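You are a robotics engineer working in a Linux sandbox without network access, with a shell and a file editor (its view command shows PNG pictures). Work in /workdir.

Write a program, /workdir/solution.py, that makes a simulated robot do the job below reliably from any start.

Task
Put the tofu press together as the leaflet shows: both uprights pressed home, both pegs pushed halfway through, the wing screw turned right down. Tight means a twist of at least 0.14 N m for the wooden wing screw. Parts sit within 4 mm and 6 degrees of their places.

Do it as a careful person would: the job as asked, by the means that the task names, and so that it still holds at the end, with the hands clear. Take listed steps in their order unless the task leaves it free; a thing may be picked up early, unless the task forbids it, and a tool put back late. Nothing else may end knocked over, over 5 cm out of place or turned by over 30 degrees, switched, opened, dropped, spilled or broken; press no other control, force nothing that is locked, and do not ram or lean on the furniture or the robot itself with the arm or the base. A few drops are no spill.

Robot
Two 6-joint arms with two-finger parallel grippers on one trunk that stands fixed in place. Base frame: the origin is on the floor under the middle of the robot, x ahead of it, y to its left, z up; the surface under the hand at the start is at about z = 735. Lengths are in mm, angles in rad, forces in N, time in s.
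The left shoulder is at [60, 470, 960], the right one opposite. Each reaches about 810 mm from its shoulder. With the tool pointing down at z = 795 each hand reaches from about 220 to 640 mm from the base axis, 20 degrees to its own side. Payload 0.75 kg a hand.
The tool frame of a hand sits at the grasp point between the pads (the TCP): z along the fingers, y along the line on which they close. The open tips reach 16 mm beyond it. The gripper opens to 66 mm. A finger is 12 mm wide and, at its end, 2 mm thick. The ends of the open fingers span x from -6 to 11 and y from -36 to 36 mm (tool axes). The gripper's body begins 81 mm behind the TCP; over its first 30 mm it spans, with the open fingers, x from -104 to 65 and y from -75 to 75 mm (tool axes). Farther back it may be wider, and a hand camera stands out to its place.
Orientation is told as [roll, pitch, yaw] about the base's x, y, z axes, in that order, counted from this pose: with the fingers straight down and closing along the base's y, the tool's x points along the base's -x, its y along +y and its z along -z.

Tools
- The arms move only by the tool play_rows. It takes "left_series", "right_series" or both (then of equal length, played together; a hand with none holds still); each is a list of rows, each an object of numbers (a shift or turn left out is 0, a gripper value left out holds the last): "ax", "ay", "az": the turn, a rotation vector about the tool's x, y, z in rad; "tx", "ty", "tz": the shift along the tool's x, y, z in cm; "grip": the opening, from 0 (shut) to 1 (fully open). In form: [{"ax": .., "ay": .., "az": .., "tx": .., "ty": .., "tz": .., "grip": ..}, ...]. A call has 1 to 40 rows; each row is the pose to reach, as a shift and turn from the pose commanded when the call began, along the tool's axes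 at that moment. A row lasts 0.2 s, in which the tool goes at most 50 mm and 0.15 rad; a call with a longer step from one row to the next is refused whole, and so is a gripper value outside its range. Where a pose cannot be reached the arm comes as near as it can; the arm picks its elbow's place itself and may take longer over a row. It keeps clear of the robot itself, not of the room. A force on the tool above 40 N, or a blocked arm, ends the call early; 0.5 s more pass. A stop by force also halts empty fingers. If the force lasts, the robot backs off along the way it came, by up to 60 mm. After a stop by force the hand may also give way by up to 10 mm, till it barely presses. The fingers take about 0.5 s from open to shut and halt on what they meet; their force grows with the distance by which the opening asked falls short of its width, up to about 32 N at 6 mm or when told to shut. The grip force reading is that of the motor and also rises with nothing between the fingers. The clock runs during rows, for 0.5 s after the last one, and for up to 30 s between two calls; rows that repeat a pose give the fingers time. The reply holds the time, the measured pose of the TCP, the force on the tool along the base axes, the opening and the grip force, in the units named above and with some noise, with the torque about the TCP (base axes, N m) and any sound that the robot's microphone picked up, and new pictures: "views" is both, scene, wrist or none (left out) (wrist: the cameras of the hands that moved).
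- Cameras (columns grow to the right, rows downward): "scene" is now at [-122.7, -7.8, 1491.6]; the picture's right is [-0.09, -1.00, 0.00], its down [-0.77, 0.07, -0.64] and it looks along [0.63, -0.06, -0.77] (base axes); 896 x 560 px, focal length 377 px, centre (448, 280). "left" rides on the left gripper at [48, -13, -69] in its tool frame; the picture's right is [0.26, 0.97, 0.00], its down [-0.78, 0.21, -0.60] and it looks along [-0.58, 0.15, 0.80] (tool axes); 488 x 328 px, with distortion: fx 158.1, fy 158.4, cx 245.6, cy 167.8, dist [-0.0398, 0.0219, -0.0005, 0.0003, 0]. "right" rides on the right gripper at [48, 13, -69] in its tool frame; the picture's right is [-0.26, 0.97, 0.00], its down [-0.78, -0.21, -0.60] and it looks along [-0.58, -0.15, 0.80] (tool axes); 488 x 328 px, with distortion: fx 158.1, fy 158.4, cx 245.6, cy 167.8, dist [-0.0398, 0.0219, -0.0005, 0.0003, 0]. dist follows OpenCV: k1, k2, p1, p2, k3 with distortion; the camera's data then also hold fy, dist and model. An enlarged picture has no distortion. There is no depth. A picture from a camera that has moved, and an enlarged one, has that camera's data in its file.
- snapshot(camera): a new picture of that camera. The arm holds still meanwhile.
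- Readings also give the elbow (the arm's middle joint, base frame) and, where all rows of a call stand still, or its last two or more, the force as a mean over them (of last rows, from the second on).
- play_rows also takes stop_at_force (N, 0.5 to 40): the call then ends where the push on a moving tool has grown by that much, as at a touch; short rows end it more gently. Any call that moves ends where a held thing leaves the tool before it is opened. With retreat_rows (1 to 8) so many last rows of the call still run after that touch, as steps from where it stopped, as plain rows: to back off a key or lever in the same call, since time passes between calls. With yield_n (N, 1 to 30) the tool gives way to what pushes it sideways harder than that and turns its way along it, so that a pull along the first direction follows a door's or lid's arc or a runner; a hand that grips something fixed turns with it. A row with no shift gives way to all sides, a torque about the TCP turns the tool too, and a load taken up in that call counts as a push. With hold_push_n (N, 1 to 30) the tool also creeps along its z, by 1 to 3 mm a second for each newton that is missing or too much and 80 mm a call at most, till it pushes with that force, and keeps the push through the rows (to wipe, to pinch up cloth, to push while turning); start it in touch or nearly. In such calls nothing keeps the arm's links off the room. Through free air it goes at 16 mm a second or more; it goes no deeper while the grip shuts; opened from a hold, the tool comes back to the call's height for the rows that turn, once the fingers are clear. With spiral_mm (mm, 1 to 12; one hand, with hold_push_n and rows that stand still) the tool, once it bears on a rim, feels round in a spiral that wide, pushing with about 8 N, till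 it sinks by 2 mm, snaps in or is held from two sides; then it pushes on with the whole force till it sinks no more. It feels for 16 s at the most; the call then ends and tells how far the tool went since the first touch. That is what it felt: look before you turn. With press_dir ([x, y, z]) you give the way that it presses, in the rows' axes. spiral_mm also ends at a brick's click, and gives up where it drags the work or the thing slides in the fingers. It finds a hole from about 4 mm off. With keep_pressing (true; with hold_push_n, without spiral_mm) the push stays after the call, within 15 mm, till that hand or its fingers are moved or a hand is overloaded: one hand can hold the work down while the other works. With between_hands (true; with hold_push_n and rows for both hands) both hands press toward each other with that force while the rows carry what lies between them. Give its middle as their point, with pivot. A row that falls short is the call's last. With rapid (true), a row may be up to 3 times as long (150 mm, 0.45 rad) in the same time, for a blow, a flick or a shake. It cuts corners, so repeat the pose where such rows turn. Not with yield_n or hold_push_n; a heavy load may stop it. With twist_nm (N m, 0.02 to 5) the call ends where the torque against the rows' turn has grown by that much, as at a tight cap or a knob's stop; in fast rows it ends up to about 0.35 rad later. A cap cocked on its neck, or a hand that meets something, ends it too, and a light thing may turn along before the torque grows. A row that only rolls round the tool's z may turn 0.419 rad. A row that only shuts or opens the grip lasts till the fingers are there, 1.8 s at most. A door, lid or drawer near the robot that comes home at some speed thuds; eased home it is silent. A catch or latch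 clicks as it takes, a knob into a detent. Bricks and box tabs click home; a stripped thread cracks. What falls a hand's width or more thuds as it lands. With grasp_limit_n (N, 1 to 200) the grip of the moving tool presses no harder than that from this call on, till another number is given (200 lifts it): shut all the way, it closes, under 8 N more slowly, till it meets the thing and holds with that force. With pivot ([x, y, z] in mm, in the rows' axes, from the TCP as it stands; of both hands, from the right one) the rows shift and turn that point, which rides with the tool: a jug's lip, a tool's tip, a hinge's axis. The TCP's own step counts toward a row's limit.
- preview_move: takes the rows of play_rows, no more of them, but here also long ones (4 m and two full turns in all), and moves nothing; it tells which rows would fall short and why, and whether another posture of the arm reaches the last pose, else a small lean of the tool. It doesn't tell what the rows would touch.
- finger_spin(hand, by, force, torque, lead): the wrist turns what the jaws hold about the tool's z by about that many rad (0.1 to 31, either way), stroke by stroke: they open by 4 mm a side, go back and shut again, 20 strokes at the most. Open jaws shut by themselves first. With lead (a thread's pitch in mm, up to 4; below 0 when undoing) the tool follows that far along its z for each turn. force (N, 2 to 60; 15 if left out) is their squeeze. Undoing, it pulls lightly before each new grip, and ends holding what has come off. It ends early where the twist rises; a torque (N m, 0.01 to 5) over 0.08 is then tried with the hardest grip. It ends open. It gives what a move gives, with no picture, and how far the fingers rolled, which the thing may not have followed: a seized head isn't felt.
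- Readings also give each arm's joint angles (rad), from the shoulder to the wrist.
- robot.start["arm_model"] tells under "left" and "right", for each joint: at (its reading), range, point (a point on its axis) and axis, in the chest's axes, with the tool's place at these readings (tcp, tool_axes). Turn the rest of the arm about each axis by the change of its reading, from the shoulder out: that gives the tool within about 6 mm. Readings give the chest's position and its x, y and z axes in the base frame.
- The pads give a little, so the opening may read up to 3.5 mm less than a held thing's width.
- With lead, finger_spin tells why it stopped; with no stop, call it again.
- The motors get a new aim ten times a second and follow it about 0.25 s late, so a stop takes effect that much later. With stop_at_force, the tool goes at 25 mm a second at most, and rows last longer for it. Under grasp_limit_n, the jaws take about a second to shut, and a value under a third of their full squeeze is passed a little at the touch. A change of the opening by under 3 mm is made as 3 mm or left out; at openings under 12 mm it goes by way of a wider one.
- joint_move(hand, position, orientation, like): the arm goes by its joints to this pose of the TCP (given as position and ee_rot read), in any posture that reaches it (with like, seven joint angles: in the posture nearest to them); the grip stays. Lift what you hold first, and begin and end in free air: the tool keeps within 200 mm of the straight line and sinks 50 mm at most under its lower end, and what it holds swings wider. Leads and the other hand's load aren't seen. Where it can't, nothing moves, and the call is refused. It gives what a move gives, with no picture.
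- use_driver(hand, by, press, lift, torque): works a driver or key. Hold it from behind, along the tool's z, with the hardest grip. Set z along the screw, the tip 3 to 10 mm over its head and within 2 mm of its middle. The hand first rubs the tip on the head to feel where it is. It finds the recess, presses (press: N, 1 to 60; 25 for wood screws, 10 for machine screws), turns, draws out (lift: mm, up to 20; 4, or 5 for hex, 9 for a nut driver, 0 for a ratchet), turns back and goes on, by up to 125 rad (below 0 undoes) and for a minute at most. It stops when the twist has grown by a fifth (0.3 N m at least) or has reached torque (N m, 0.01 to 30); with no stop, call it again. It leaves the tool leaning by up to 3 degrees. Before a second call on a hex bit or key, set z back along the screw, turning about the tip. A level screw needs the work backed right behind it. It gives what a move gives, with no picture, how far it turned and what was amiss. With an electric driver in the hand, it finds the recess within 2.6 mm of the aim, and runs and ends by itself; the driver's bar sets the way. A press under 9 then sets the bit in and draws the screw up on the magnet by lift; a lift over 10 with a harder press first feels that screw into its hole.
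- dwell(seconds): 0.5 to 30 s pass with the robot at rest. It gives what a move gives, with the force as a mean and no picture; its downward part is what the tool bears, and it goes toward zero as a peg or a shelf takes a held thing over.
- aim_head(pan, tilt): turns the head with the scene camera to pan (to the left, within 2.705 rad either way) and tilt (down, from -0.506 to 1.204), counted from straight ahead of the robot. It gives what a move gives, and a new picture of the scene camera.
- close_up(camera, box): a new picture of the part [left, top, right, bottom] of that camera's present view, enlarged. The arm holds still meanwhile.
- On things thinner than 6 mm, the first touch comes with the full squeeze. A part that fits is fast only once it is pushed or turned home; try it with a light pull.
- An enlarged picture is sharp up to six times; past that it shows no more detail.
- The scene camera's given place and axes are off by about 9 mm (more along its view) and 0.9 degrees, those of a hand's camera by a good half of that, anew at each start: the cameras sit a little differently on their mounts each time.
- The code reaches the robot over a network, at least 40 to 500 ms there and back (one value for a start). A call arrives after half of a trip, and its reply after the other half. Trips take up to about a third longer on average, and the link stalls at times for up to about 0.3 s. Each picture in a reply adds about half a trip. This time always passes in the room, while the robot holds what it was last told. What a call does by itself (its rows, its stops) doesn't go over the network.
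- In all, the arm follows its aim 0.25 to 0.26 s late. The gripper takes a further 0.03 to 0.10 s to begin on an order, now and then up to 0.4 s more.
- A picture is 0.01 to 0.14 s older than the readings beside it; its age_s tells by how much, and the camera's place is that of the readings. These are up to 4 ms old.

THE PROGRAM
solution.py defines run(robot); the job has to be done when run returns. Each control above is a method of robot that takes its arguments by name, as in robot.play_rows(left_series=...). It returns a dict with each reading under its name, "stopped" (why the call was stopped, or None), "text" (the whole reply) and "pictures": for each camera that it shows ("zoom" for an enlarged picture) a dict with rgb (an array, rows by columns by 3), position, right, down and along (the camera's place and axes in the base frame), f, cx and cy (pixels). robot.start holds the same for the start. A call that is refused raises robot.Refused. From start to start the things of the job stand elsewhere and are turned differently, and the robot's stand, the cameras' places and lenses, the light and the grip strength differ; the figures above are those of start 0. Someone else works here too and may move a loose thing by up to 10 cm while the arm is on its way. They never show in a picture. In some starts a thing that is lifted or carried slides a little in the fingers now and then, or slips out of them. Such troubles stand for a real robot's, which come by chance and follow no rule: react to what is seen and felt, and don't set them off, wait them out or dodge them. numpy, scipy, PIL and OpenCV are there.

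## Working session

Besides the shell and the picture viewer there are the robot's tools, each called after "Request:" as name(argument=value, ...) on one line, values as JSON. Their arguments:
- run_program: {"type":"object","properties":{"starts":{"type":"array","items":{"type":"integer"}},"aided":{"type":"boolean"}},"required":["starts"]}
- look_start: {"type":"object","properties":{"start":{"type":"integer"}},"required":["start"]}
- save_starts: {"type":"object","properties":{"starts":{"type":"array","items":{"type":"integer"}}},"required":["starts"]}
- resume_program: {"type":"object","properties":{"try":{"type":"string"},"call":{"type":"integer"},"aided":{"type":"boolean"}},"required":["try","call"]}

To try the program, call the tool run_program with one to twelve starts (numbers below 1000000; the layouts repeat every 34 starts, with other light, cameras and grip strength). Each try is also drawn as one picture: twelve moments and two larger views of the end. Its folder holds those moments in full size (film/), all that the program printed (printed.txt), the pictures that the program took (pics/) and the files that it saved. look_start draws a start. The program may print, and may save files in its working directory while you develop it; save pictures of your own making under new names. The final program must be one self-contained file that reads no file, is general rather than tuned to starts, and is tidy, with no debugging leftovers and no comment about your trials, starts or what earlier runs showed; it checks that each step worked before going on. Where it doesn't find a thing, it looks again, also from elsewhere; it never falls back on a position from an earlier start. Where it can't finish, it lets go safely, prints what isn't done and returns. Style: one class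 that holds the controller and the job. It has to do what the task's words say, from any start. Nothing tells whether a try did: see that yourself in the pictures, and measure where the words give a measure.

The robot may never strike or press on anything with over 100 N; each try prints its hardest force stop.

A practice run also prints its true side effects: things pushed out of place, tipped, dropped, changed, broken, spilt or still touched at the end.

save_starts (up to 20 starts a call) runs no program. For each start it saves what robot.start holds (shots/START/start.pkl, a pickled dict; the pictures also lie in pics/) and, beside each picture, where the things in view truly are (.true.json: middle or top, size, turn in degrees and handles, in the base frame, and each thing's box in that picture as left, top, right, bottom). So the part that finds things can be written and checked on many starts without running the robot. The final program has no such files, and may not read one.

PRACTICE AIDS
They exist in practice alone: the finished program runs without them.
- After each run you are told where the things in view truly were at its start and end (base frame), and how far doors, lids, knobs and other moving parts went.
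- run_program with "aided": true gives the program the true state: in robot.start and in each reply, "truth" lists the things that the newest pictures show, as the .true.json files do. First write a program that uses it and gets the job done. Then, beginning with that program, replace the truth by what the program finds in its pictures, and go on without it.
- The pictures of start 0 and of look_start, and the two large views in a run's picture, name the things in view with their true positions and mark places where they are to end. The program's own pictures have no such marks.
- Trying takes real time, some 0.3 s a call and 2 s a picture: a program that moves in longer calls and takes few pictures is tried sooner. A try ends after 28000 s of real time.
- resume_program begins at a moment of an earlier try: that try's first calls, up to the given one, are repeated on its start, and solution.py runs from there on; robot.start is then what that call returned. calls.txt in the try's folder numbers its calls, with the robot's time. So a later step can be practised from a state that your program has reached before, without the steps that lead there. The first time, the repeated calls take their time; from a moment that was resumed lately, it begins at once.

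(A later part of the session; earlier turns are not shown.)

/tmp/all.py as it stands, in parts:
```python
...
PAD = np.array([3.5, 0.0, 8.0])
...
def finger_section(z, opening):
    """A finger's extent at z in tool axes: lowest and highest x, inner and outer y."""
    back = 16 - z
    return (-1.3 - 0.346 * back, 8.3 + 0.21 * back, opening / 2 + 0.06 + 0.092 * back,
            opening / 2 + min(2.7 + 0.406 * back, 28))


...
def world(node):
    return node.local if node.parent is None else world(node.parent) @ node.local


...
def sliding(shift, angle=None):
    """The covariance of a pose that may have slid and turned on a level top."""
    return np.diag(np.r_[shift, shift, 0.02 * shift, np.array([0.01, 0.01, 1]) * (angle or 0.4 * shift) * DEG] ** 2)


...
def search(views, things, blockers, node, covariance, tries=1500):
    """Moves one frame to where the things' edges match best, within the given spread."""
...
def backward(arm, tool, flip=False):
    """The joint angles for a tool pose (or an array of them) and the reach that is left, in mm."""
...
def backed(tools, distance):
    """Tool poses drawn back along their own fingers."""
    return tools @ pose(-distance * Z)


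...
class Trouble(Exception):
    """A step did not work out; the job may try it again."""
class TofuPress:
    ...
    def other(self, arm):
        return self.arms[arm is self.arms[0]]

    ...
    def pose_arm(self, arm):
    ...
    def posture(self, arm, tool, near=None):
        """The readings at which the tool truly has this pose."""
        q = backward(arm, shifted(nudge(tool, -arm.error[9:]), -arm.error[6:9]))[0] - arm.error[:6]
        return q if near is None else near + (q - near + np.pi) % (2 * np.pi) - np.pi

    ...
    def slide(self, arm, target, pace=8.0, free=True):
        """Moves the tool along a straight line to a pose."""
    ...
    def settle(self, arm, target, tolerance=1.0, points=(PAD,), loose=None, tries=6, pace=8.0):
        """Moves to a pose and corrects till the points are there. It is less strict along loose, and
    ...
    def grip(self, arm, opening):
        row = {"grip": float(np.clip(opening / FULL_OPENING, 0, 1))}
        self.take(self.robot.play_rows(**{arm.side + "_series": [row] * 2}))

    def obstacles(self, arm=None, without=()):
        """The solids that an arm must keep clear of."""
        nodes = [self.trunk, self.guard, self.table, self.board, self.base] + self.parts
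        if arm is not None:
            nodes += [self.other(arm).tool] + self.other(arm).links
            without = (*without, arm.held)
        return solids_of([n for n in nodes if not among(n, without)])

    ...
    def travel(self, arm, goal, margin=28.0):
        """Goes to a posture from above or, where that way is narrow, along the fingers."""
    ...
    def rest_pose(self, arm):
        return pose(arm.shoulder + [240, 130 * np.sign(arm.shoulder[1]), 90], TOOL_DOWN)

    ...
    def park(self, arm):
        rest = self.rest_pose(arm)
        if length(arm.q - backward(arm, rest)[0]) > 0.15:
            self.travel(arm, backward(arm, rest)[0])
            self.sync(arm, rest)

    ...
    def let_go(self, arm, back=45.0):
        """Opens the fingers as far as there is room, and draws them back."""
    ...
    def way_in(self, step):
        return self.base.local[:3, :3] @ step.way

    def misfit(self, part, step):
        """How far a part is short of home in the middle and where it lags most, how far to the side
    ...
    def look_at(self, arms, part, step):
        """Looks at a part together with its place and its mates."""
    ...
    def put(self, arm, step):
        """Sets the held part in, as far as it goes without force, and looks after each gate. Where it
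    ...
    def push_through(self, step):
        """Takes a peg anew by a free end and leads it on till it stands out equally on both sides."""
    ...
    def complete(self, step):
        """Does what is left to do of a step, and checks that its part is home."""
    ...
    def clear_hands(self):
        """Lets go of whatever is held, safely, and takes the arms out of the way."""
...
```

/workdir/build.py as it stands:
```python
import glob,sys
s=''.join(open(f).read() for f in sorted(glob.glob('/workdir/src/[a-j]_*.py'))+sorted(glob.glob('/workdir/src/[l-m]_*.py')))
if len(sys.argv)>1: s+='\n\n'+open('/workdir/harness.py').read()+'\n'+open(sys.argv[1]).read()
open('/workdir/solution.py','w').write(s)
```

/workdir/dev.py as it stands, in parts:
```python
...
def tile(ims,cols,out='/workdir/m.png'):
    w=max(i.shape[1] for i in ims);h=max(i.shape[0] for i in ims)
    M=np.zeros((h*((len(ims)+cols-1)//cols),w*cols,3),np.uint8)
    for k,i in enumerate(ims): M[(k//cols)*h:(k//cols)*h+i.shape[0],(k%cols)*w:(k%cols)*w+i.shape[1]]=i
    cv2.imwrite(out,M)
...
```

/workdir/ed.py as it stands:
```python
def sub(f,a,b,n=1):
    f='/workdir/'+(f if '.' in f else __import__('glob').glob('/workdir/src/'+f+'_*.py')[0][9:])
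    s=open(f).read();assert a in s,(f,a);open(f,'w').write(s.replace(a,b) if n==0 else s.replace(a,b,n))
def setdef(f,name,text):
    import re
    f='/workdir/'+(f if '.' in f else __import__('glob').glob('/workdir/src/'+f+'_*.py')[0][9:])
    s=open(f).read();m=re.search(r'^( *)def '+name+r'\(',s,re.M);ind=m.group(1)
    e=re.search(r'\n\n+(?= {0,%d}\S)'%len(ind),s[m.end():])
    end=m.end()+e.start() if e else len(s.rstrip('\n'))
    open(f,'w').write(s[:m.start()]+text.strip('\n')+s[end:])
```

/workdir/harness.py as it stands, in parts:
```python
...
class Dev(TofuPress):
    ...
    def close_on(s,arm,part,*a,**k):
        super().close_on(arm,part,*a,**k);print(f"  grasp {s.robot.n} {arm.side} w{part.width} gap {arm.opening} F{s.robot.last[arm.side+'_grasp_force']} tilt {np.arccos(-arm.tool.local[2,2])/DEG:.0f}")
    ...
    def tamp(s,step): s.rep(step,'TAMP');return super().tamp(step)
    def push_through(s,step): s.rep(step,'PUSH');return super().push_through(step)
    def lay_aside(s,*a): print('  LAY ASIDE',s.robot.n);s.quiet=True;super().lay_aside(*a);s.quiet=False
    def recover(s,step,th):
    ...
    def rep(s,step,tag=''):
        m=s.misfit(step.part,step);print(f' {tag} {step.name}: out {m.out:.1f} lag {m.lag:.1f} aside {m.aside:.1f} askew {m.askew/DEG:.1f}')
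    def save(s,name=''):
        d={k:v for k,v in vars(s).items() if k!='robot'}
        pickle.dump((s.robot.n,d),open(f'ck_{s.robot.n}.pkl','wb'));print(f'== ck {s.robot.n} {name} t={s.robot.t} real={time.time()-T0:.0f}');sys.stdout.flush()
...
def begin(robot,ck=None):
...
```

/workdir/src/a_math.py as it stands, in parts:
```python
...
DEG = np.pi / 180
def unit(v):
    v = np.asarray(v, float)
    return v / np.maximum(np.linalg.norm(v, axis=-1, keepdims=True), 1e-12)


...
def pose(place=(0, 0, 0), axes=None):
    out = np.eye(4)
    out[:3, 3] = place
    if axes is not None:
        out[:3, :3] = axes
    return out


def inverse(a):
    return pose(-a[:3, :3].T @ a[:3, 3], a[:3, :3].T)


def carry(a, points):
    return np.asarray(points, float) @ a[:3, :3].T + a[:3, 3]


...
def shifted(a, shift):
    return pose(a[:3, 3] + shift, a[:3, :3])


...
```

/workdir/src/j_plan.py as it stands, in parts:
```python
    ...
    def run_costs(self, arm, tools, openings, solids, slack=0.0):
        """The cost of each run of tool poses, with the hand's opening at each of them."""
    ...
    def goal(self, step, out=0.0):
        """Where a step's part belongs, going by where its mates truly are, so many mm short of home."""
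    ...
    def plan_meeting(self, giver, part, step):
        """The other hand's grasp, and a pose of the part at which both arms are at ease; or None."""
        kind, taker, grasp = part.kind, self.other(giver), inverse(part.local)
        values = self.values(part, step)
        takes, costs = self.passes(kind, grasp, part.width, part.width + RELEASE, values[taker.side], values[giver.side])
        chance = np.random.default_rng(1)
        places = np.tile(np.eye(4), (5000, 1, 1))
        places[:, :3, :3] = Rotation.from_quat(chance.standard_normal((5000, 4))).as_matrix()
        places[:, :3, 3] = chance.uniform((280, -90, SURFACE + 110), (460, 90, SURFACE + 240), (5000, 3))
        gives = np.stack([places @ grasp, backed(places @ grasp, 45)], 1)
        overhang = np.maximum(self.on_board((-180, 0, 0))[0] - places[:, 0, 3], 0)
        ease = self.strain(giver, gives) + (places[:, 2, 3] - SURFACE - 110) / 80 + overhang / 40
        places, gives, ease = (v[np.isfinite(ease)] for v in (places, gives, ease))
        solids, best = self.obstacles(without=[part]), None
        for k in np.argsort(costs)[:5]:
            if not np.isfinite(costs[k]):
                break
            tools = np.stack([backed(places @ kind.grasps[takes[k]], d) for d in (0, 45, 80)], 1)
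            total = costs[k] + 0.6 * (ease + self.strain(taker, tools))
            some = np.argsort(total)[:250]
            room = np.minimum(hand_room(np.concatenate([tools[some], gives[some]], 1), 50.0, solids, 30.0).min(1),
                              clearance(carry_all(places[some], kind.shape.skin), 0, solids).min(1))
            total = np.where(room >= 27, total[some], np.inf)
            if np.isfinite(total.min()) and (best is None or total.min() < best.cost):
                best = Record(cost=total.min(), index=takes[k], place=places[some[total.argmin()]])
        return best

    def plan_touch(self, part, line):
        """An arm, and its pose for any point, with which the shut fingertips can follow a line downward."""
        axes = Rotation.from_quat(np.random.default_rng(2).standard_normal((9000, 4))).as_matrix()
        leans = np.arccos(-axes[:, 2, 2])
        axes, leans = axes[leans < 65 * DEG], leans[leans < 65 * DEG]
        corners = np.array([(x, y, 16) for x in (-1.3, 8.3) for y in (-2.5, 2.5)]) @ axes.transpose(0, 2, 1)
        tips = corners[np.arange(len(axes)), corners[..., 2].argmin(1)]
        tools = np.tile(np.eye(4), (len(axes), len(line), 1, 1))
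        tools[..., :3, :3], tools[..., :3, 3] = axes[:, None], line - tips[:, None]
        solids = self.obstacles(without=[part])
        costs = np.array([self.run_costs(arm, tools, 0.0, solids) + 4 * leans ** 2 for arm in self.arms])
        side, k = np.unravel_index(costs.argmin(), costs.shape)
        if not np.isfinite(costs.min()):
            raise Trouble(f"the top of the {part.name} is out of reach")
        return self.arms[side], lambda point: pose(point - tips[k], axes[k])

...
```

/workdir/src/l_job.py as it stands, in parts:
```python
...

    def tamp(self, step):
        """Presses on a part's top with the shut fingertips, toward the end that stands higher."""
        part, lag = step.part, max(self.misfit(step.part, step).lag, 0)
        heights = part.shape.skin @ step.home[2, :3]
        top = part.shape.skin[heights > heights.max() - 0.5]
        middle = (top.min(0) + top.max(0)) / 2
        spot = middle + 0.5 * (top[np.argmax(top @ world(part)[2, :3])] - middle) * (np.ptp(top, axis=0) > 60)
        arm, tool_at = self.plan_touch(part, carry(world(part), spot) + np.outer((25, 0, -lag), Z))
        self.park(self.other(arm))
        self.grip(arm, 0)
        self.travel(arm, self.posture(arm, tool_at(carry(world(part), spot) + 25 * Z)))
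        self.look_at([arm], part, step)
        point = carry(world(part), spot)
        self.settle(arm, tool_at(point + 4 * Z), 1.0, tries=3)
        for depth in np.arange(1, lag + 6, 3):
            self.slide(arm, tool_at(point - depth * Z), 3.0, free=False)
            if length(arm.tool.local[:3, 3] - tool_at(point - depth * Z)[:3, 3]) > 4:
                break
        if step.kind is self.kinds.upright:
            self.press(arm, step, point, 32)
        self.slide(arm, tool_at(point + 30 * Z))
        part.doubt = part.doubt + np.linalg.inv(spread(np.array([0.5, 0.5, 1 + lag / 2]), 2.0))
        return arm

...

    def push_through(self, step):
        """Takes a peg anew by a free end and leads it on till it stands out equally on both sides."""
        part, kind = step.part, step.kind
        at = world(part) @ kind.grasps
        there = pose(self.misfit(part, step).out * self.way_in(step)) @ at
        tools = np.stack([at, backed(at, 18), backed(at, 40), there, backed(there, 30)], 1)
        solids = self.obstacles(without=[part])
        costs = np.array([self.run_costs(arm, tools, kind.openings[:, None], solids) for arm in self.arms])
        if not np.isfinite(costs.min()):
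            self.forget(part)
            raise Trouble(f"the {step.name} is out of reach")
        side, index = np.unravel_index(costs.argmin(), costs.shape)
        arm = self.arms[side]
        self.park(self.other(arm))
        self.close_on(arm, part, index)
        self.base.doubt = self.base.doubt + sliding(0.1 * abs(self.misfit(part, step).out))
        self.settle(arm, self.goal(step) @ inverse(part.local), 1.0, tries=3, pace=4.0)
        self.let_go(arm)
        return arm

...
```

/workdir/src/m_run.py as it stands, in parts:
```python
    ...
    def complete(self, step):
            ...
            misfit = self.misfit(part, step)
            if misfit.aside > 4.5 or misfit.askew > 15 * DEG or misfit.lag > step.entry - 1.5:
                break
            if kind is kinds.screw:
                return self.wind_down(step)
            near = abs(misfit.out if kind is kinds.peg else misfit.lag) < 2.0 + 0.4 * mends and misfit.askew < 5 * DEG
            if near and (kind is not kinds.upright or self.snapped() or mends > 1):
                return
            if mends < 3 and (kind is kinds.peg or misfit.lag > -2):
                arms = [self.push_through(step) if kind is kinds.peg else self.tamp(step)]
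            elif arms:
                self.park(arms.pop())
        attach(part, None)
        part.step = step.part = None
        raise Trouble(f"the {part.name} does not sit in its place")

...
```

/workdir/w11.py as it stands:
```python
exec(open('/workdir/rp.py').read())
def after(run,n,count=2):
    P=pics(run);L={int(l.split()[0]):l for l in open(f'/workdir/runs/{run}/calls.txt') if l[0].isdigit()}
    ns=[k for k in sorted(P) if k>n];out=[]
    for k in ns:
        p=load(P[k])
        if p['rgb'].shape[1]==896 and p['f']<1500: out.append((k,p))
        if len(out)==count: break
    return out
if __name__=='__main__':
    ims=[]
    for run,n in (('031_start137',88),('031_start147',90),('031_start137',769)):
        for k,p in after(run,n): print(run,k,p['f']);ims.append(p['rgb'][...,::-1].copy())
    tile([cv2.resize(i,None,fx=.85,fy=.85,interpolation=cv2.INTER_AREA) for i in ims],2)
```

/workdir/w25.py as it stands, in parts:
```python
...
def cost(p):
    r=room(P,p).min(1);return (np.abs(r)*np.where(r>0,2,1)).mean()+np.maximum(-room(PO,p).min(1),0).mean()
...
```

```bash
cd /workdir && cat src/f_plan.py | sed -n 1,140p; cat x8.py; grep -nE "peg|PUSH|== ck" runs/039_start207/printed.txt | sed -n '/left peg/,$p' | head -60
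```

```text
# ---------------------------------------------------------------- room to move, and ways to hold

def clearance(points, radii, solids, cap=30.0):
    """How far balls at points (any leading axes) stay from the solids, up to cap."""
    flat = np.asarray(points, np.float32).reshape(-1, 3)
    radii = np.broadcast_to(radii, np.shape(points)[:-1]).reshape(-1)
    out = np.full(len(flat), cap, np.float32)
    if not len(flat):
        return out.reshape(np.shape(points)[:-1])
    x, y, z = np.ascontiguousarray(flat.T)
    room = radii + np.float32(cap)
    bounds = np.einsum("nij,nj->ni", np.abs(solids.axes), solids.half)
    low, high = flat.min(0) - room.max(), flat.max(0) + room.max()
    for k in np.nonzero(((solids.centre + bounds > low) & (solids.centre - bounds < high)).all(1))[0]:
        centre, bound = solids.centre[k].astype(np.float32), bounds[k].astype(np.float32)
        near = np.nonzero(np.abs(z - centre[2]) - room < bound[2])[0]
        near = near[np.abs(y[near] - centre[1]) - room[near] < bound[1]]
        near = near[np.abs(x[near] - centre[0]) - room[near] < bound[0]]
        local = (flat[near] - centre) @ solids.axes[k]
        over = np.abs(local) - solids.half[k]
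        if solids.round[k]:
            over[:, 0], over[:, 1] = np.hypot(local[:, 0], local[:, 1]) - solids.half[k, 0], -1e3
        distance = np.linalg.norm(np.maximum(over, 0), axis=1) + np.minimum(over.max(1), 0)
        out[near] = np.minimum(out[near], distance - radii[near])
    return out.reshape(np.shape(points)[:-1])


def carry_all(poses, points):
    return points @ np.swapaxes(poses[..., :3, :3], -1, -2) + poses[..., None, :3, 3]


def hand_room(tools, openings, solids, cap=8.0):
    """The least clearance of the hand at each of these tool poses, with its opening there."""
    shut = hand_shape(0).balls
    spacing = np.outer(np.sign(shut[:, 1]) * (shut[:, 2] > -80), Y) / 2
    balls = shut[:, :3] + np.asarray(openings, float)[..., None, None] * spacing
    return clearance(carry_all(tools, balls), shut[:, 3], solids, cap).min(-1)


def backed(tools, distance):
    """Tool poses drawn back along their own fingers."""
    return tools @ pose(-distance * Z)


def manner(angle=0.0, short=0.0, play=np.inf, slack=0.0, cost=0.0):
    """A way to take a grasp: with the hand leaning along the line on which it closes, so many mm short,
    opened by no more than play beyond the width, and with some slack in its clearance."""
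    lean = pose(PAD - short * Z, turn(angle * X)) @ pose(-PAD)
    return Record(angle=abs(angle), lean=lean, play=play, slack=slack, cost=cost)


MANNERS = [manner(), manner(12 * DEG, 4, cost=4), manner(-12 * DEG, 4, cost=4),
           manner(play=8, cost=4), manner(short=4.5, play=8, slack=1.2, cost=6),
           manner(21 * DEG, 4, cost=9), manner(-21 * DEG, 4, cost=9)]


def opening_for(kind, way):
    """How far the fingers open to take each of a kind's grasps in this manner."""
    return np.minimum(np.minimum(kind.openings, kind.widths + way.play) + 30 * way.angle, FULL_OPENING)


def round_pinches(levels, width, cost):
    return [((0, 0, z), turn(a * Z) @ X, width, cost(z)) for z in levels for a in np.arange(12) * np.pi / 12]


def new_kind(name, shape, pinches, rests, twins=2, pale=False):
    """A kind of part. A pinch is the middle between the pads, the line on which they close, the
    width and a cost; a rest is a turn in which it may lie; twins counts its like turns about z."""
    tools, widths, plays, costs = [], [], [], []
    for point, axis, width, cost, *play in pinches:
        start = Z if abs(axis[2]) < 0.5 else X
        for y in (np.array(axis), -np.array(axis)):
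            for z in turn(np.arange(36)[:, None] * np.pi / 18 * y) @ start:
                axes = np.c_[np.cross(y, z), y, z]
                tools.append(pose(point - axes @ PAD, axes))
                widths.append(width)
                plays.append(min(play[0] if play else 16.0, FULL_OPENING - width))
                costs.append(cost)
    tools, widths, plays, costs = (np.array(v, float) for v in (tools, widths, plays, costs))
    solids = solids_of([frame(pose(), shape=shape)])
    way_in = np.stack([backed(tools, d) for d in (0, 12, 25)], 1)
    keep = ((hand_room(way_in, (widths + plays)[:, None], solids).min(1) > 0.4)
            & (hand_room(tools, widths + 1.5, solids) > -0.2))
    return Record(name=name, shape=shape, pale=pale, rests=rests,
                  grasps=tools[keep], widths=widths[keep], openings=(widths + plays)[keep], costs=costs[keep],
                  twins=np.array([pose(axes=turn(2 * np.pi * k / twins * Z)) for k in range(twins)]))


def tilted(rolls, tilts):
    """Rests of a part that is first rolled about its z and then tipped over, in degrees."""
    return [turn(t * DEG * Y) @ turn(r * DEG * Z) for r in rolls for t in tilts]


def peg_kind():
    """Grasps in which the hand's camera sees the peg's free end endways on cost more."""
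    pinches = round_pinches([-34, -30, -9, 9, 30, 34], 8, lambda z: 0.6 * (abs(z) > 32))
    peg = new_kind("peg", peg_shape(), pinches, tilted([0], [90]), 24)
    pads, eyes = carry_all(peg.grasps, np.array([PAD, HAND_CAMERA])).transpose(1, 0, 2)
    sights = unit(eyes + 40 * np.sign(pads[:, 2:]) * Z)
    peg.costs += 10 * np.maximum(0.55 - np.linalg.norm(sights[:, :2], axis=1), 0)
    return peg


def kinds_of_part():
    long_pinches = [((0, y, z), X, 10, abs(y) / 60 + (z < 20)) for y in (-48, -25, 0, 25, 48) for z in (21, -21)]
    long_pinches += [((0, 76 * k, z), X, 10, 1.8) for k in (-1, 1) for z in (20, -14)]
    long_pinches += [((x, 77.7 * k, 27), Y, 14.6, 5.0, 4.0) for k in (-1, 1) for x in (-4, 4)]
    short_pinches = [((0, y, z), X, 10, abs(y) / 50 + (z > 0)) for y in (-32, -16, 0, 16, 32) for z in (-18, 18)]
    short_pinches += [((0, y, -23), X, 10, 0.7 + abs(y) / 50) for y in (-58, -28, -14, 0, 14, 28, 58)]
    short_pinches += [((x, 62.8 * k, 22), Y, 14.3, 6.0, 4.0) for k in (-1, 1) for x in (-4, 4)]
    plate_pinches = round_pinches([9, 13], 21.6, lambda z: (z - 9) / 5)
    plate_pinches += [((x, y, -14), Z, 9.7, 3) for x, y in ((32, 0), (-32, 0), (0, 47), (0, -47))]
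    upright_pinches = [((0, 0, z), axis, width, abs(z + 5) / 50) for z in (-38, -22, -6, 10)
                       for axis, width in ((X, 32), (Y, 26))]
    upright_pinches += [((0, 0, z), axis, width, z / 60) for z in (38, 60) for axis, width in ((X, 24), (Y, 18))]
    beam_pinches = [((0, y, 2 * (axis is X)), axis, width, abs(y) / 30) for y in (-75, -50, -25, 0, 25, 50, 75)
                    for axis, width in ((X, 44), (Z, 24))]
    screw_pinches = [((0, y, 27), X, 15, abs(y) / 20) for y in (-15, 0, 15)] + [((0, 0, 27), Y, 54, 1.5)]
    screw_pinches += round_pinches([4.3], 28, lambda z: 1.0) + round_pinches([-12], 18.2, lambda z: 0.5)
    side_rests = tilted([0], [0, 50, 73, 90, 107, 130, 180])
    return Record(
        long=new_kind("long side", side_shape(85, 66, NOTCH_Y, 3, (-45, -15, 15, 45), (9, -13)),
                      long_pinches, side_rests, pale=True),
        short=new_kind("short side", side_shape(70, 60, GROOVE_X, -1, (-30, -10, 10, 30), (-6, 16)),
                       short_pinches, side_rests, pale=True),
        plate=new_kind("plate", plate_shape(), plate_pinches,
                       tilted([0], [0, 138]) + tilted([90], [149]), pale=True),
        block=new_kind("block", block_shape(), round_pinches([-14, 0, 15], 44, lambda z: abs(z) / 40),
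                       tilted([0], [0, 90, 180]), 24),
        upright=new_kind("upright", upright_shape(), upright_pinches,
                         tilted([90], [0, 78, 90, 102]) + tilted([0], [78, 90, 102])),
        beam=new_kind("beam", beam_shape(), beam_pinches, tilted([0], [0, 90])),
        peg=peg_kind(),
        screw=new_kind("wing screw", screw_shape(), screw_pinches,
                       tilted([0], [88, 103]) + tilted([-25, 25], [115]) + tilted([-60, 60, 90], [125])
                       + tilted([0], [180]), 24))
def run(robot):
    c=begin(robot,'036_start189/ck_478.pkl');c.until='right peg';c.run()
208:## left peg
209:  plan peg right cost 9.0 way 0.0 direct False w8.0 pad [0. 0. 9.] tilt 0 (2.1s)
210:  plan peg right cost 9.1 way 0.0 direct False w8.0 pad [0. 0. 9.] tilt 0 (2.1s)
211:  look 504 all 0.93 base 0.96 0.1/0.0 | tool 0.7/0.0 | peg 0.3/0.0 0.97
212:  look 507 all 0.91 base 0.97 0.0/0.0 | tool 0.5/0.0 | peg 0.1/0.1 0.96
215:  look 514 all 0.91 base 0.93 0.0/0.0 | tool 0.2/0.0 | peg 0.3/0.5 0.98
217:  look 523 all 0.90 base 0.95 0.1/0.0 | tool 1.5/0.1 | tool 0.7/0.1 | peg 0.2/0.2 0.95
218:  look 527 all 0.89 base 0.93 0.0/0.0 | tool 0.1/0.1 | tool 0.1/0.0 | peg 0.0/0.1 0.95
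220:== ck 535 fetched t=883.8 real=1061
221:  look 538 all 0.86 base 0.81 0.1/0.0 | tool 0.4/0.2 | upright 0.0/0.1 0.89 | peg 0.6/0.4 0.96
223:  look 542 all 0.89 base 0.97 0.1/0.0 | tool 0.4/0.1 | upright 0.0/0.0 0.94 | peg 0.2/0.3 0.91
226:  look 552 all 0.90 base 0.95 0.1/0.0 | tool 0.2/0.1 | upright 0.2/0.2 0.95 | peg 0.5/1.1 0.96
228:  look 560 all 0.90 base 0.95 0.1/0.0 | tool 0.3/0.2 | upright 0.1/0.1 0.96 | peg 0.5/0.6 0.96
230:  look 565 all 0.94 base 0.94 0.1/0.0 | tool 0.3/0.1 | upright 0.1/0.1 0.91 | peg 0.3/0.3 0.98
231: held left peg: out 0.5 lag 0.5 aside 0.7 askew 0.3
232:  look 571 all 0.95 base 0.95 0.2/0.0 | peg 0.5/0.2 0.97
233:  look 572 all 0.95 base 0.98 0.0/0.0 | peg 0.1/0.1 0.97 | upright 0.0/0.0 0.90
234: DONE left peg: out 0.2 lag 0.2 aside 0.5 askew 0.3
235:== ck 572  t=936.4 real=1131
236:## right peg
237:  plan peg right cost 10.0 way 0.0 direct True w8.0 pad [ 0.  0. -9.] tilt 0 (2.2s)
238:  look 575 all 0.89 base 0.96 0.1/0.0 | tool 0.4/0.1 | peg 0.4/0.1 0.99
239:  look 578 all 0.88 base 0.97 0.0/0.0 | tool 0.4/0.1 | peg 0.2/0.0 0.98
241:  look 583 all 0.83 base 0.99 0.0/0.0 | tool 0.1/0.1 | peg 0.3/0.4 0.98
242:== ck 583 fetched t=953.5 real=1154
243:  look 586 all 0.88 base 0.66 0.1/0.0 | tool 0.3/0.1 | upright 0.0/0.0 0.98 | peg 0.3/0.1 0.95
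244:  look 589 all 0.87 base 0.65 0.0/0.0 | tool 0.2/0.1 | upright 0.0/0.0 0.99 | peg 0.1/0.1 0.96
247:  look 598 all 0.88 base 0.78 0.2/0.0 | tool 0.4/0.1 | upright 0.0/0.1 0.99 | peg 0.3/1.5 0.95
249:  look 605 all 0.89 base 0.88 0.1/0.0 | tool 0.4/0.1 | upright 0.1/0.1 0.99 | peg 0.5/0.8 0.95
250: held right peg: out 25.1 lag 25.1 aside 1.1 askew 1.0
251:  look 610 all 0.96 base 0.98 0.1/0.0 | peg 1.8/1.4 0.98
252:  look 611 all 0.96 base 0.99 0.0/0.0 | peg 0.0/0.0 0.98 | upright 0.1/0.1 0.95
253: PUSH right peg: out 26.7 lag 26.8 aside 0.5 askew 1.4
254:  look 614 all 0.94 base 0.62 0.0/0.0 | tool 0.6/0.3 | peg 0.2/0.2 0.92
255:  look 618 all 0.93 base 0.60 0.0/0.0 | tool 0.4/0.2 | peg 0.2/0.2 0.95
258: held right peg: out 1.0 lag 1.1 aside 1.7 askew 0.4
259:  look 629 all 0.91 base 0.87 13.6/4.1 | peg 3.6/1.8 0.61
260:  best_match 629 peg 0.99
261:  look 630 all 0.96 base 0.99 0.0/0.0 | peg 0.3/0.2 0.98 | upright 0.0/0.1 0.97
262: PUSH right peg: out 22.2 lag 22.5 aside 0.5 askew 3.1
263:  look 633 all 0.94 base 0.66 0.0/0.0 | tool 0.5/0.2 | peg 0.1/0.1 0.91
264:  look 637 all 0.93 base 0.51 0.1/0.0 | tool 0.3/0.1 | peg 0.1/0.1 0.94
268: held right peg: out 0.6 lag 0.6 aside 1.3 askew 0.2
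269:  look 650 all 0.71 base 0.88 5.0/0.8 | peg 4.6/0.2 0.97
270:  look 651 all 0.91 base 0.98 0.3/0.6 | peg 0.2/0.1 0.74 | upright 0.2/0.1 0.93
271: PUSH right peg: out 5.4 lag 5.4 aside 0.5 askew 0.1
272:  look 654 all 0.94 base 0.00 0.1/0.1 | tool 0.5/0.1 | peg 0.7/0.4 0.93
273:  look 657 all 0.95 base 0.09 0.0/0.1 | tool 0.1/0.1 | peg 0.4/0.1 0.96
275: held right peg: out -0.5 lag -0.5 aside 0.7 askew 0.1
276:  look 666 all 0.95 base 1.00 0.1/0.1 | peg 0.5/0.0 0.96
277:  look 667 all 0.96 base 1.00 0.0/0.0 | peg 0.1/0.1 0.97 | upright 0.1/0.0 0.97
278: DONE right peg: out -0.2 lag -0.2 aside 0.5 askew 0.1
279:== ck 667  t=1110.9 real=1352
287:== ck 682 fetched t=1132.2 real=1385
290:== ck 683 trouble t=1137.7 real=1390
300:== ck 704 fetched t=1169.3 real=1426
310:== ck 726 wind t=1201.1 real=1472
418:== ck 970  t=1664.3 real=2079
419:## left peg
420:  look 974 all 0.83 base 0.94 0.0/0.0 | peg 0.9/0.2 0.97
```

```bash
cd /workdir && export OMP_NUM_THREADS=1 OPENBLAS_NUM_THREADS=1 && cp -r src /tmp/src_before_push && python3 - <<'E'
from ed import *
sub('f_plan' if 0 else 'f','''def round_pinches(''','''def random_turns(count):
    return Rotation.from_quat(np.random.default_rng(2).standard_normal((count, 4))).as_matrix()


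def tip_touches():
    """Turns of the shut hand for pressing downward, each with the point that touches and a cost."""
    axes = random_turns(9000)
    leans = np.arccos(-axes[:, 2, 2])
    corners = np.array([(x, y, 16) for x in (-1.3, 8.3) for y in (-2.5, 2.5)]) @ axes.transpose(0, 2, 1)
    points = corners[np.arange(len(axes)), corners[..., 2].argmin(1)]
    return Record(axes=axes, points=points, costs=np.where(leans < 65 * DEG, 4 * leans ** 2, np.inf))


def flank_touches(way):
    """The same for pushing a peg's end along a way, with a flank of the fingers that faces it."""
    axes, (low, high, _, outer) = random_turns(9000), finger_section(9, 0)
    spots = np.array([(PAD[0], -outer, 9), (PAD[0], outer, 9), (low, 0, 9), (high, 0, 9)])
    facing = way @ axes @ unit([(0, -1, 0.406), (0, 1, 0.406), (-1, 0, 0.346), (1, 0, 0.21)]).T
    flanks, slants = facing.argmax(1), np.arccos(facing.max(1))
    points = np.einsum("nij,nj->ni", axes, spots[flanks]) + np.outer(2.8 * slants, way)
    return Record(axes=axes, points=points, costs=np.where(slants < 25 * DEG, 12 * slants ** 2 + (flanks > 1), np.inf))


def round_pinches(''')
setdef('j','plan_touch','''    def plan_touch(self, part, line, touches):
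        """An arm, and its pose for any point, with which one of these touches can follow a line."""
        some = np.isfinite(touches.costs)
        axes, points = touches.axes[some], touches.points[some]
        tools = np.tile(np.eye(4), (len(axes), len(line), 1, 1))
        tools[..., :3, :3], tools[..., :3, 3] = axes[:, None], line - points[:, None]
        solids = self.obstacles(without=[part])
        costs = np.array([self.run_costs(arm, tools, 0.0, solids) + touches.costs[some] for arm in self.arms])
        side, k = np.unravel_index(costs.argmin(), costs.shape)
        if not np.isfinite(costs.min()):
            raise Trouble(f"the {part.name} is out of the fingertips' reach")
        return self.arms[side], lambda point: pose(point - points[k], axes[k])
''')
sub('l','''    def tamp(self, step):''','''    def bring_tips(self, step, line, touches):
        """Brings shut fingers to the start of a line along which they are to push a part, and looks."""
        arm, tool_at = self.plan_touch(step.part, line, touches)
        self.park(self.other(arm))
        self.grip(arm, 0)
        self.travel(arm, self.posture(arm, tool_at(line[0])))
        self.look_at([arm], step.part, step)
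        return arm, tool_at

    def tamp(self, step):''')
sub('l','''        arm, tool_at = self.plan_touch(part, carry(world(part), spot) + np.outer((25, 0, -lag), Z))
        self.park(self.other(arm))
        self.grip(arm, 0)
        self.travel(arm, self.posture(arm, tool_at(carry(world(part), spot) + 25 * Z)))
        self.look_at([arm], part, step)
''','''        arm, tool_at = self.bring_tips(step, carry(world(part), spot) + np.outer((25, 0, -lag), Z), tip_touches())
''')
setdef('l','push_through','''    def push_through(self, step):
        """Pushes a peg by its end till it stands out equally on both sides."""
        part, out = step.part, self.misfit(step.part, step).out
        way = np.sign(out) * self.way_in(step)
        end = -40 * np.sign(way @ world(part)[:3, 2]) * Z
        line = carry(world(part), end) + np.outer((-18, 0, abs(out)), way)
        arm, tool_at = self.bring_tips(step, line, flank_touches(way))
        point, left = carry(world(part), end), np.sign(out) * self.misfit(part, step).out
        self.settle(arm, tool_at(point - 5 * way), 1.0, tries=3)
        self.slide(arm, tool_at(point + (left - 3) * way), 4.0)
        self.settle(arm, tool_at(point + left * way), 1.0, tries=2, pace=3.0)
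        self.slide(arm, tool_at(point + (left - 20) * way))
        part.local = inverse(self.base.local) @ self.goal(step)
        self.base.doubt = self.base.doubt + sliding(0.1 * abs(out))
        return arm
''')
sub('j','''        places[:, :3, :3] = Rotation.from_quat(chance.standard_normal((5000, 4))).as_matrix()
''','''        places[:, :3, :3] = random_turns(5000)
''')
E
sed -n '/def plan_touch/,/def plan_rest/p' src/j_plan.py | head -20; cat ed.py; sed -n 15,21p src/a_math.py
cat > x9.py <<'E'
def run(robot):
    c=begin(robot,'039_start207/ck_583.pkl')
    step=c.steps[10];arm=[a for a in c.arms if a.held][0]
    c.put(arm,step);c.let_go(arm);c.park(arm);c.save('peg')
    c.complete(step);c.rep(step,'DONE');c.clear_hands()
    # push it too far and back, to try the other way
    for extra in (-9,12):
        h=step.home.copy();step.home=shifted(h,extra*-X);
        c.complete(step);c.rep(step,'DONE');step.home=h;c.clear_hands();c.rep(step,'vs home')
    c.complete(step);c.rep(step,'DONE');c.clear_hands()
    print('base',c.base.local[:3,3])
E
python3 build.py x9.py; cat > w35.py <<'E'
exec(open('/workdir/w11.py').read().split("\nif __name__")[0])
import re,time
np.set_printoptions(precision=1,suppress=True,linewidth=200)
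for run in sorted(glob.glob('runs/03[0-9]_start*')):
    txt=open(run+'/printed.txt').read()
    m=re.search(r'DONE right peg[^\n]*\n== ck (\d+)',txt)
    if not m: continue
    try: c=ck(f'{run[5:]}/ck_{m[1]}.pkl')
    except Exception as e: print(run,e);continue
    c.failures=[]
    out=[]
    for step in c.steps[9:11]:
      part=step.part
      for o in (26,-5):
        keep=part.local.copy();part.local=inverse(c.base.local)@c.goal(step,o) if hasattr(step,'clear') else part.local
        for a in c.arms: a.q=backward(a,c.rest_pose(a))[0];c.pose_arm(a)
        way=np.sign(o)*c.way_in(step);end=-40*np.sign(way@world(part)[:3,2])*Z
        line=carry(world(part),end)+np.outer((-18,0,abs(o)),way);T=flank_touches(way)
        try:
            arm,at=c.plan_touch(part,line,T);t=at(line[0]);k=np.abs(T.axes-t[:3,:3]).sum((1,2)).argmin()
            out.append(f'{arm.side[0]} tilt {np.arccos(-t[2,2])/DEG:.0f} c {T.costs[k]:.1f}')
        except Trouble as e: out.append('NONE')
        part.local=keep
    print(run,c.base.local[:2,3],*out,sep=' | ')
E
python3 w35.py
```

```text
    def plan_touch(self, part, line, touches):
        """An arm, and its pose for any point, with which one of these touches can follow a line."""
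        some = np.isfinite(touches.costs)
        axes, points = touches.axes[some], touches.points[some]
        tools = np.tile(np.eye(4), (len(axes), len(line), 1, 1))
        tools[..., :3, :3], tools[..., :3, 3] = axes[:, None], line - points[:, None]
        solids = self.obstacles(without=[part])
        costs = np.array([self.run_costs(arm, tools, 0.0, solids) + touches.costs[some] for arm in self.arms])
        side, k = np.unravel_index(costs.argmin(), costs.shape)
        if not np.isfinite(costs.min()):
            raise Trouble(f"the {part.name} is out of the fingertips' reach")
        return self.arms[side], lambda point: pose(point - points[k], axes[k])

    def plan_rest(self, arm, step):
def sub(f,a,b,n=1):
    f='/workdir/'+(f if '.' in f else __import__('glob').glob('/workdir/src/'+f+'_*.py')[0][9:])
    s=open(f).read();assert a in s,(f,a);open(f,'w').write(s.replace(a,b) if n==0 else s.replace(a,b,n))
def setdef(f,name,text):
    import re
    f='/workdir/'+(f if '.' in f else __import__('glob').glob('/workdir/src/'+f+'_*.py')[0][9:])
    s=open(f).read();m=re.search(r'^( *)def '+name+r'\(',s,re.M);ind=m.group(1)
    e=re.search(r'\n\n+(?= {0,%d}\S)'%len(ind),s[m.end():])
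    end=m.end()+e.start() if e else len(s.rstrip('\n'))
    open(f,'w').write(s[:m.start()]+text.strip('\n')+s[end:])


def unit(v):
    v = np.asarray(v, float)
    return v / np.maximum(np.linalg.norm(v, axis=-1, keepdims=True), 1e-12)


runs/030_start106 | [492.3 -30.7] | NONE | l tilt 60 c 1.1 | NONE | r tilt 64 c 1.2
runs/030_start109 | [601.9  -7.8] | NONE | NONE | NONE | NONE
runs/030_start132 | [492.8 -16.4] | NONE | l tilt 60 c 1.0 | NONE | r tilt 64 c 1.3
runs/030_start135 | [486.4 -31.2] | NONE | l tilt 60 c 1.1 | NONE | r tilt 65 c 1.3
runs/032_start178 | [490.2 -41.6] | NONE | l tilt 60 c 1.2 | NONE | r tilt 56 c 1.8
runs/032_start182 | [603.5   8.2] | NONE | NONE | NONE | NONE
runs/032_start190 | [547.4 -87.5] | NONE | l tilt 60 c 2.0 | NONE | r tilt 55 c 3.2
runs/036_start184 | [542.1 -85.6] | NONE | NONE | NONE | r tilt 56 c 1.8
runs/036_start189 | [534.5  37.4] | NONE | NONE | NONE | r tilt 77 c 0.5
runs/036_start209 | [491.8 -26.5] | NONE | l tilt 60 c 1.2 | NONE | r tilt 64 c 1.2
runs/038_start189 | [485.9  39. ] | l tilt 20 c 0.0 | l tilt 73 c 1.6 | r tilt 70 c 0.1 | r tilt 56 c 1.9
runs/039_start204 | [543.6 -69.1] | l tilt 74 c 0.1 | NONE | r tilt 70 c 0.1 | r tilt 56 c 2.0
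runs/039_start207 | [563.9 -65.1] | l tilt 83 c 0.2 | l tilt 81 c 3.2 | r tilt 55 c 0.0 | NONE
runs/039_start231 | [487.6  28. ] | l tilt 20 c 0.0 | l tilt 73 c 1.6 | r tilt 70 c 0.1 | r tilt 56 c 1.9
```

```bash
cd /workdir && export OMP_NUM_THREADS=1 OPENBLAS_NUM_THREADS=1 && sed -i "s/ if hasattr(step,'clear') else part.local//; s/for o in (26,-5)/for o in (26,3,-4)/" w35.py && python3 w35.py
```

```text
runs/030_start106 | [492.3 -30.7] | l tilt 20 c 0.0 | l tilt 83 c 0.0 | l tilt 65 c 1.7 | r tilt 70 c 0.1 | r tilt 70 c 0.1 | r tilt 56 c 1.8
runs/030_start109 | [601.9  -7.8] | l tilt 72 c 0.0 | l tilt 83 c 0.0 | NONE | r tilt 70 c 0.1 | r tilt 70 c 0.1 | NONE
runs/030_start132 | [492.8 -16.4] | l tilt 20 c 0.0 | l tilt 83 c 0.0 | l tilt 73 c 1.5 | r tilt 70 c 0.1 | r tilt 70 c 0.1 | r tilt 65 c 1.4
runs/030_start135 | [486.4 -31.2] | l tilt 20 c 0.0 | l tilt 83 c 0.0 | l tilt 73 c 1.7 | r tilt 70 c 0.1 | r tilt 70 c 0.1 | r tilt 65 c 1.3
runs/032_start178 | [490.2 -41.6] | l tilt 20 c 0.0 | l tilt 83 c 0.0 | l tilt 73 c 1.7 | r tilt 70 c 0.1 | r tilt 70 c 0.1 | r tilt 56 c 1.8
runs/032_start182 | [603.5   8.2] | l tilt 94 c 0.0 | l tilt 83 c 0.0 | NONE | r tilt 70 c 0.1 | r tilt 70 c 0.1 | NONE
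runs/032_start190 | [547.4 -87.5] | l tilt 74 c 0.0 | l tilt 83 c 0.1 | NONE | r tilt 70 c 0.1 | r tilt 70 c 0.1 | r tilt 68 c 3.0
runs/036_start184 | [542.1 -85.6] | l tilt 66 c 0.1 | l tilt 83 c 0.0 | NONE | r tilt 70 c 0.1 | r tilt 70 c 0.1 | r tilt 56 c 1.8
runs/036_start189 | [534.5  37.4] | l tilt 67 c 0.0 | l tilt 67 c 0.0 | NONE | r tilt 30 c 0.0 | r tilt 30 c 0.0 | r tilt 77 c 0.5
runs/036_start209 | [491.8 -26.5] | l tilt 20 c 0.0 | l tilt 83 c 0.0 | l tilt 73 c 1.7 | r tilt 70 c 0.1 | r tilt 70 c 0.1 | r tilt 65 c 1.2
runs/038_start189 | [485.9  39. ] | l tilt 20 c 0.0 | l tilt 83 c 0.0 | l tilt 73 c 1.6 | r tilt 70 c 0.1 | r tilt 70 c 0.1 | r tilt 65 c 1.4
runs/039_start204 | [543.6 -69.1] | l tilt 74 c 0.1 | l tilt 83 c 0.0 | NONE | r tilt 70 c 0.1 | r tilt 70 c 0.1 | r tilt 56 c 2.0
runs/039_start207 | [563.9 -65.1] | l tilt 83 c 0.2 | l tilt 74 c 0.0 | l tilt 81 c 3.2 | r tilt 55 c 0.0 | r tilt 55 c 0.0 | NONE
runs/039_start231 | [487.6  28. ] | l tilt 20 c 0.0 | l tilt 83 c 0.0 | l tilt 73 c 1.6 | r tilt 70 c 0.1 | r tilt 70 c 0.1 | r tilt 65 c 1.3
```

```bash
cd /workdir && export OMP_NUM_THREADS=1 OPENBLAS_NUM_THREADS=1 && python3 - <<'E'
from ed import *
setdef('l','push_through','''    def push_through(self, step):
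        """Pushes a peg on by its end till it stands out equally on both sides."""
        part, way, out = step.part, self.way_in(step), self.misfit(step.part, step).out
        end = -40 * np.sign(way @ world(part)[:3, 2]) * Z
        arm, tool_at = self.bring_tips(step, carry(world(part), end) + np.outer((-18, 0, out), way), flank_touches(way))
        point, out = carry(world(part), end), self.misfit(part, step).out
        self.settle(arm, tool_at(point - 5 * way), 1.0, tries=3)
        self.slide(arm, tool_at(point + (out - 3) * way), 4.0)
        self.settle(arm, tool_at(point + out * way), 1.0, tries=2, pace=3.0)
        self.slide(arm, tool_at(point + (out - 20) * way))
        part.local = inverse(self.base.local) @ self.goal(step)
        self.base.doubt = self.base.doubt + sliding(0.1 * out)
        return arm

    def draw_back(self, step):
        """Takes a peg that has gone too far by a free end, and leads it back."""
        part, kind, way = step.part, step.kind, self.way_in(step)
        at = world(part) @ kind.grasps
        there = pose(self.misfit(part, step).out * way) @ at
        tools = np.stack([at, backed(at, 18), backed(at, 40), there, backed(there, 30)], 1)
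        solids = self.obstacles(without=[part])
        costs = np.array([self.run_costs(arm, tools, kind.openings[:, None], solids) for arm in self.arms])
        if not np.isfinite(costs.min()):
            raise Trouble(f"the {step.name} is out of reach")
        side, index = np.unravel_index(costs.argmin(), costs.shape)
        arm = self.arms[side]
        self.park(self.other(arm))
        self.close_on(arm, part, index)
        self.settle(arm, shifted(arm.tool.local, self.misfit(part, step).out * way), 1.0, tries=3, pace=4.0)
        self.base.doubt = self.base.doubt + sliding(1.5)
        self.let_go(arm)
        return arm
''')
sub('l','''        self.settle(arm, shifted(arm.tool.local, self.misfit(part, step).out * way), 1.0, tries=3, pace=4.0)
''','''        self.settle(arm, self.goal(step) @ inverse(part.local), 1.0, tries=3, pace=4.0)
''')
sub('m','''            if mends < 3 and (kind is kinds.peg or misfit.lag > -2):
                arms = [self.push_through(step) if kind is kinds.peg else self.tamp(step)]
''','''            if mends < 3 and kind is kinds.peg:
                arms = [self.push_through(step) if misfit.out > 0 else self.draw_back(step)]
            elif mends < 3 and misfit.lag > -2:
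                arms = [self.tamp(step)]
''')
sub('harness.py','''    def lay_aside(''','''    def draw_back(s,step): s.rep(step,'PUSH BACK');return super().draw_back(step)
    def lay_aside(''')
E
python3 build.py x9.py
```

```text
(no output)
```

Request:
resume_program(try="039_start207", call=583)

```text
start 207: the program crashed; ended at 1083 s after 75 calls; force stops 0; side effects: none; picture: runs/040_start207/film.png
truly, at the start (base frame, mm): long mould side middle [625.0, 220.0, 780.0], turned -90.0 degrees; short mould side middle [510.0, 220.0, 777.0], turned -90.0 degrees; locking peg middle [385.0, -280.0, 761.0], turned -90.0 degrees; long mould side middle [570.0, 220.0, 780.0], turned -90.0 degrees; short mould side middle [455.0, 220.0, 777.0], turned -90.0 degrees; locking peg middle [385.0, -335.0, 761.0], turned -90.0 degrees; pressing plate middle [505.0, -325.0, 766.0], turned -90.0 degrees; pressure block middle [468.0, -587.0, 757.0], turned -178.0 degrees; press beam middle [618.0, -385.0, 759.0], turned -90.0 degrees; press upright middle [294.0, 339.0, 751.0], turned 180.0 degrees; press upright middle [340.0, 231.0, 760.0], turned 118.0 degrees; wooden wing screw middle [344.0, -427.0, 762.0], turned 78.0 degrees; tofu press board middle [490.0, -80.0, 753.0], turned -90.0 degrees; tofu press base middle [540.0, -80.0, 759.0], turned -90.0 degrees
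truly, at the end (base frame, mm): long mould side middle [499.0, -80.0, 798.0], turned -88.0 degrees; short mould side middle [551.0, -142.0, 801.0], turned -178.0 degrees; locking peg middle [543.0, 29.0, 876.0], turned 92.0 degrees; long mould side middle [598.0, -76.0, 798.0], turned -88.0 degrees; short mould side middle [546.0, -13.0, 801.0], turned 3.0 degrees; locking peg middle [560.0, -186.0, 876.0], turned -86.0 degrees; pressing plate middle [549.0, -78.0, 790.0], turned -88.0 degrees; pressure block middle [550.0, -78.0, 809.0], turned -160.0 degrees; press beam middle [549.0, -77.0, 859.0], turned -88.0 degrees; press upright middle [544.0, 30.0, 824.0], turned 92.0 degrees; press upright middle [552.0, -186.0, 824.0], turned 92.0 degrees; wooden wing screw middle [344.0, -427.0, 762.0], turned 78.0 degrees; six-dot tile middle [308.0, 610.0, 740.0], turned -1.0 degrees; seven-dot tile middle [278.0, 610.0, 740.0], turned 0.0 degrees; five-dot tile middle [339.0, 610.0, 740.0], turned 0.0 degrees; nine-dot tile middle [248.0, 610.0, 740.0], turned 0.0 degrees
 0.96 | upright 0.1/0.1 0.95
 PUSH right peg: out 28.3 lag 28.4 aside 0.2 askew 1.4
  look 616 all 0.90 base 0.97 0.0/0.0 | tool 0.5/0.1 | peg 0.1/0.0 0.79 | upright 0.3/0.1 0.93
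  settle 619 x3 True tol 1.0 miss 1.0
  settle 622 x2 False tol 1.0 miss 3.6
  look 626 all 0.91 base 1.00 7.4/2.1 | peg 1.7/0.0 0.60
  best_match 626 peg 0.98
  look 627 all 0.95 base 1.00 0.0/0.0 | peg 0.2/0.0 0.98 | upright 0.1/0.0 0.96
 PUSH right peg: out 14.1 lag 14.1 aside 0.0 askew 0.3
  look 631 all 0.92 base 1.00 0.0/0.0 | tool 0.4/0.1 | peg 0.1/0.0 0.80 | upright 0.1/0.1 0.95
  settle 634 x3 True tol 1.0 miss 0.5
  look 641 all 0.95 base 1.00 0.1/0.0 | peg 1.0/1.8 0.96
  look 642 all 0.95 base 1.00 0.0/0.0 | peg 0.0/0.1 0.96 | upright 0.0/0.0 0.95
 DONE right peg: out 1.0 lag 1.1 aside 0.1 askew 1.9
  look 643 all 0.95 base 1.00 0.0/0.0 | peg 0.1/1.8 0.97
  look 644 all 0.96 base 1.00 0.0/0.0 | peg 0.0/0.1 0.97 | upright 0.0/0.0 0.97
 PUSH right peg: out 10.0 lag 10.2 aside 0.1 askew 1.8
  look 648 all 0.96 base 0.99 0.1/0.0 | tool 0.7/0.2 | peg 0.0/0.1 0.97 | upright 0.1/0.0 0.97
  look 655 all 0.95 base 1.00 0.1/0.0 | peg 1.2/2.2 0.96
  look 656 all 0.94 base 1.00 0.0/0.0 | peg 0.0/0.1 0.97 | upright 0.0/0.0 0.93
 DONE right peg: out 1.1 lag 1.3 aside 0.2 askew 2.3
 vs home right peg: out -7.9 lag -7.7 aside 0.2 askew 2.3
  look 657 all 0.95 base 1.00 0.0/0.0 | peg 0.2/2.2 0.96
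  look 658 all 0.95 base 1.00 0.0/0.0 | peg 0.0/0.1 0.97 | upright 0.0/0.0 0.92
 PUSH BACK right peg: out -19.9 lag -19.7 aside 0.2 askew 2.3
Traceback (most recent call last):
  File "solution.py", line 2610, in run
    c.complete(step);c.rep(step,'DONE');step.home=h;c.clear_hands();c.rep(step,'vs home')
    ~~~~~~~~~~^^^^^^
  File "solution.py", line 2405, in complete
    arms = [self.push_through(step) if misfit.out > 0 else self.draw_back(step)]
                                                           ~~~~~~~~~~~~~~^^^^^^
  File "solution.py", line 2550, in draw_back
    def draw_back(s,step): s.rep(step,'PUSH BACK');return super().draw_back(step)
                                                          ~~~~~~~~~~~~~~~~~^^^^^^
  File "solution.py", line 2147, in draw_back
    raise Trouble(f"the {step.name} is out of reach")
<run_path>.Trouble: the right peg is out of reach
```

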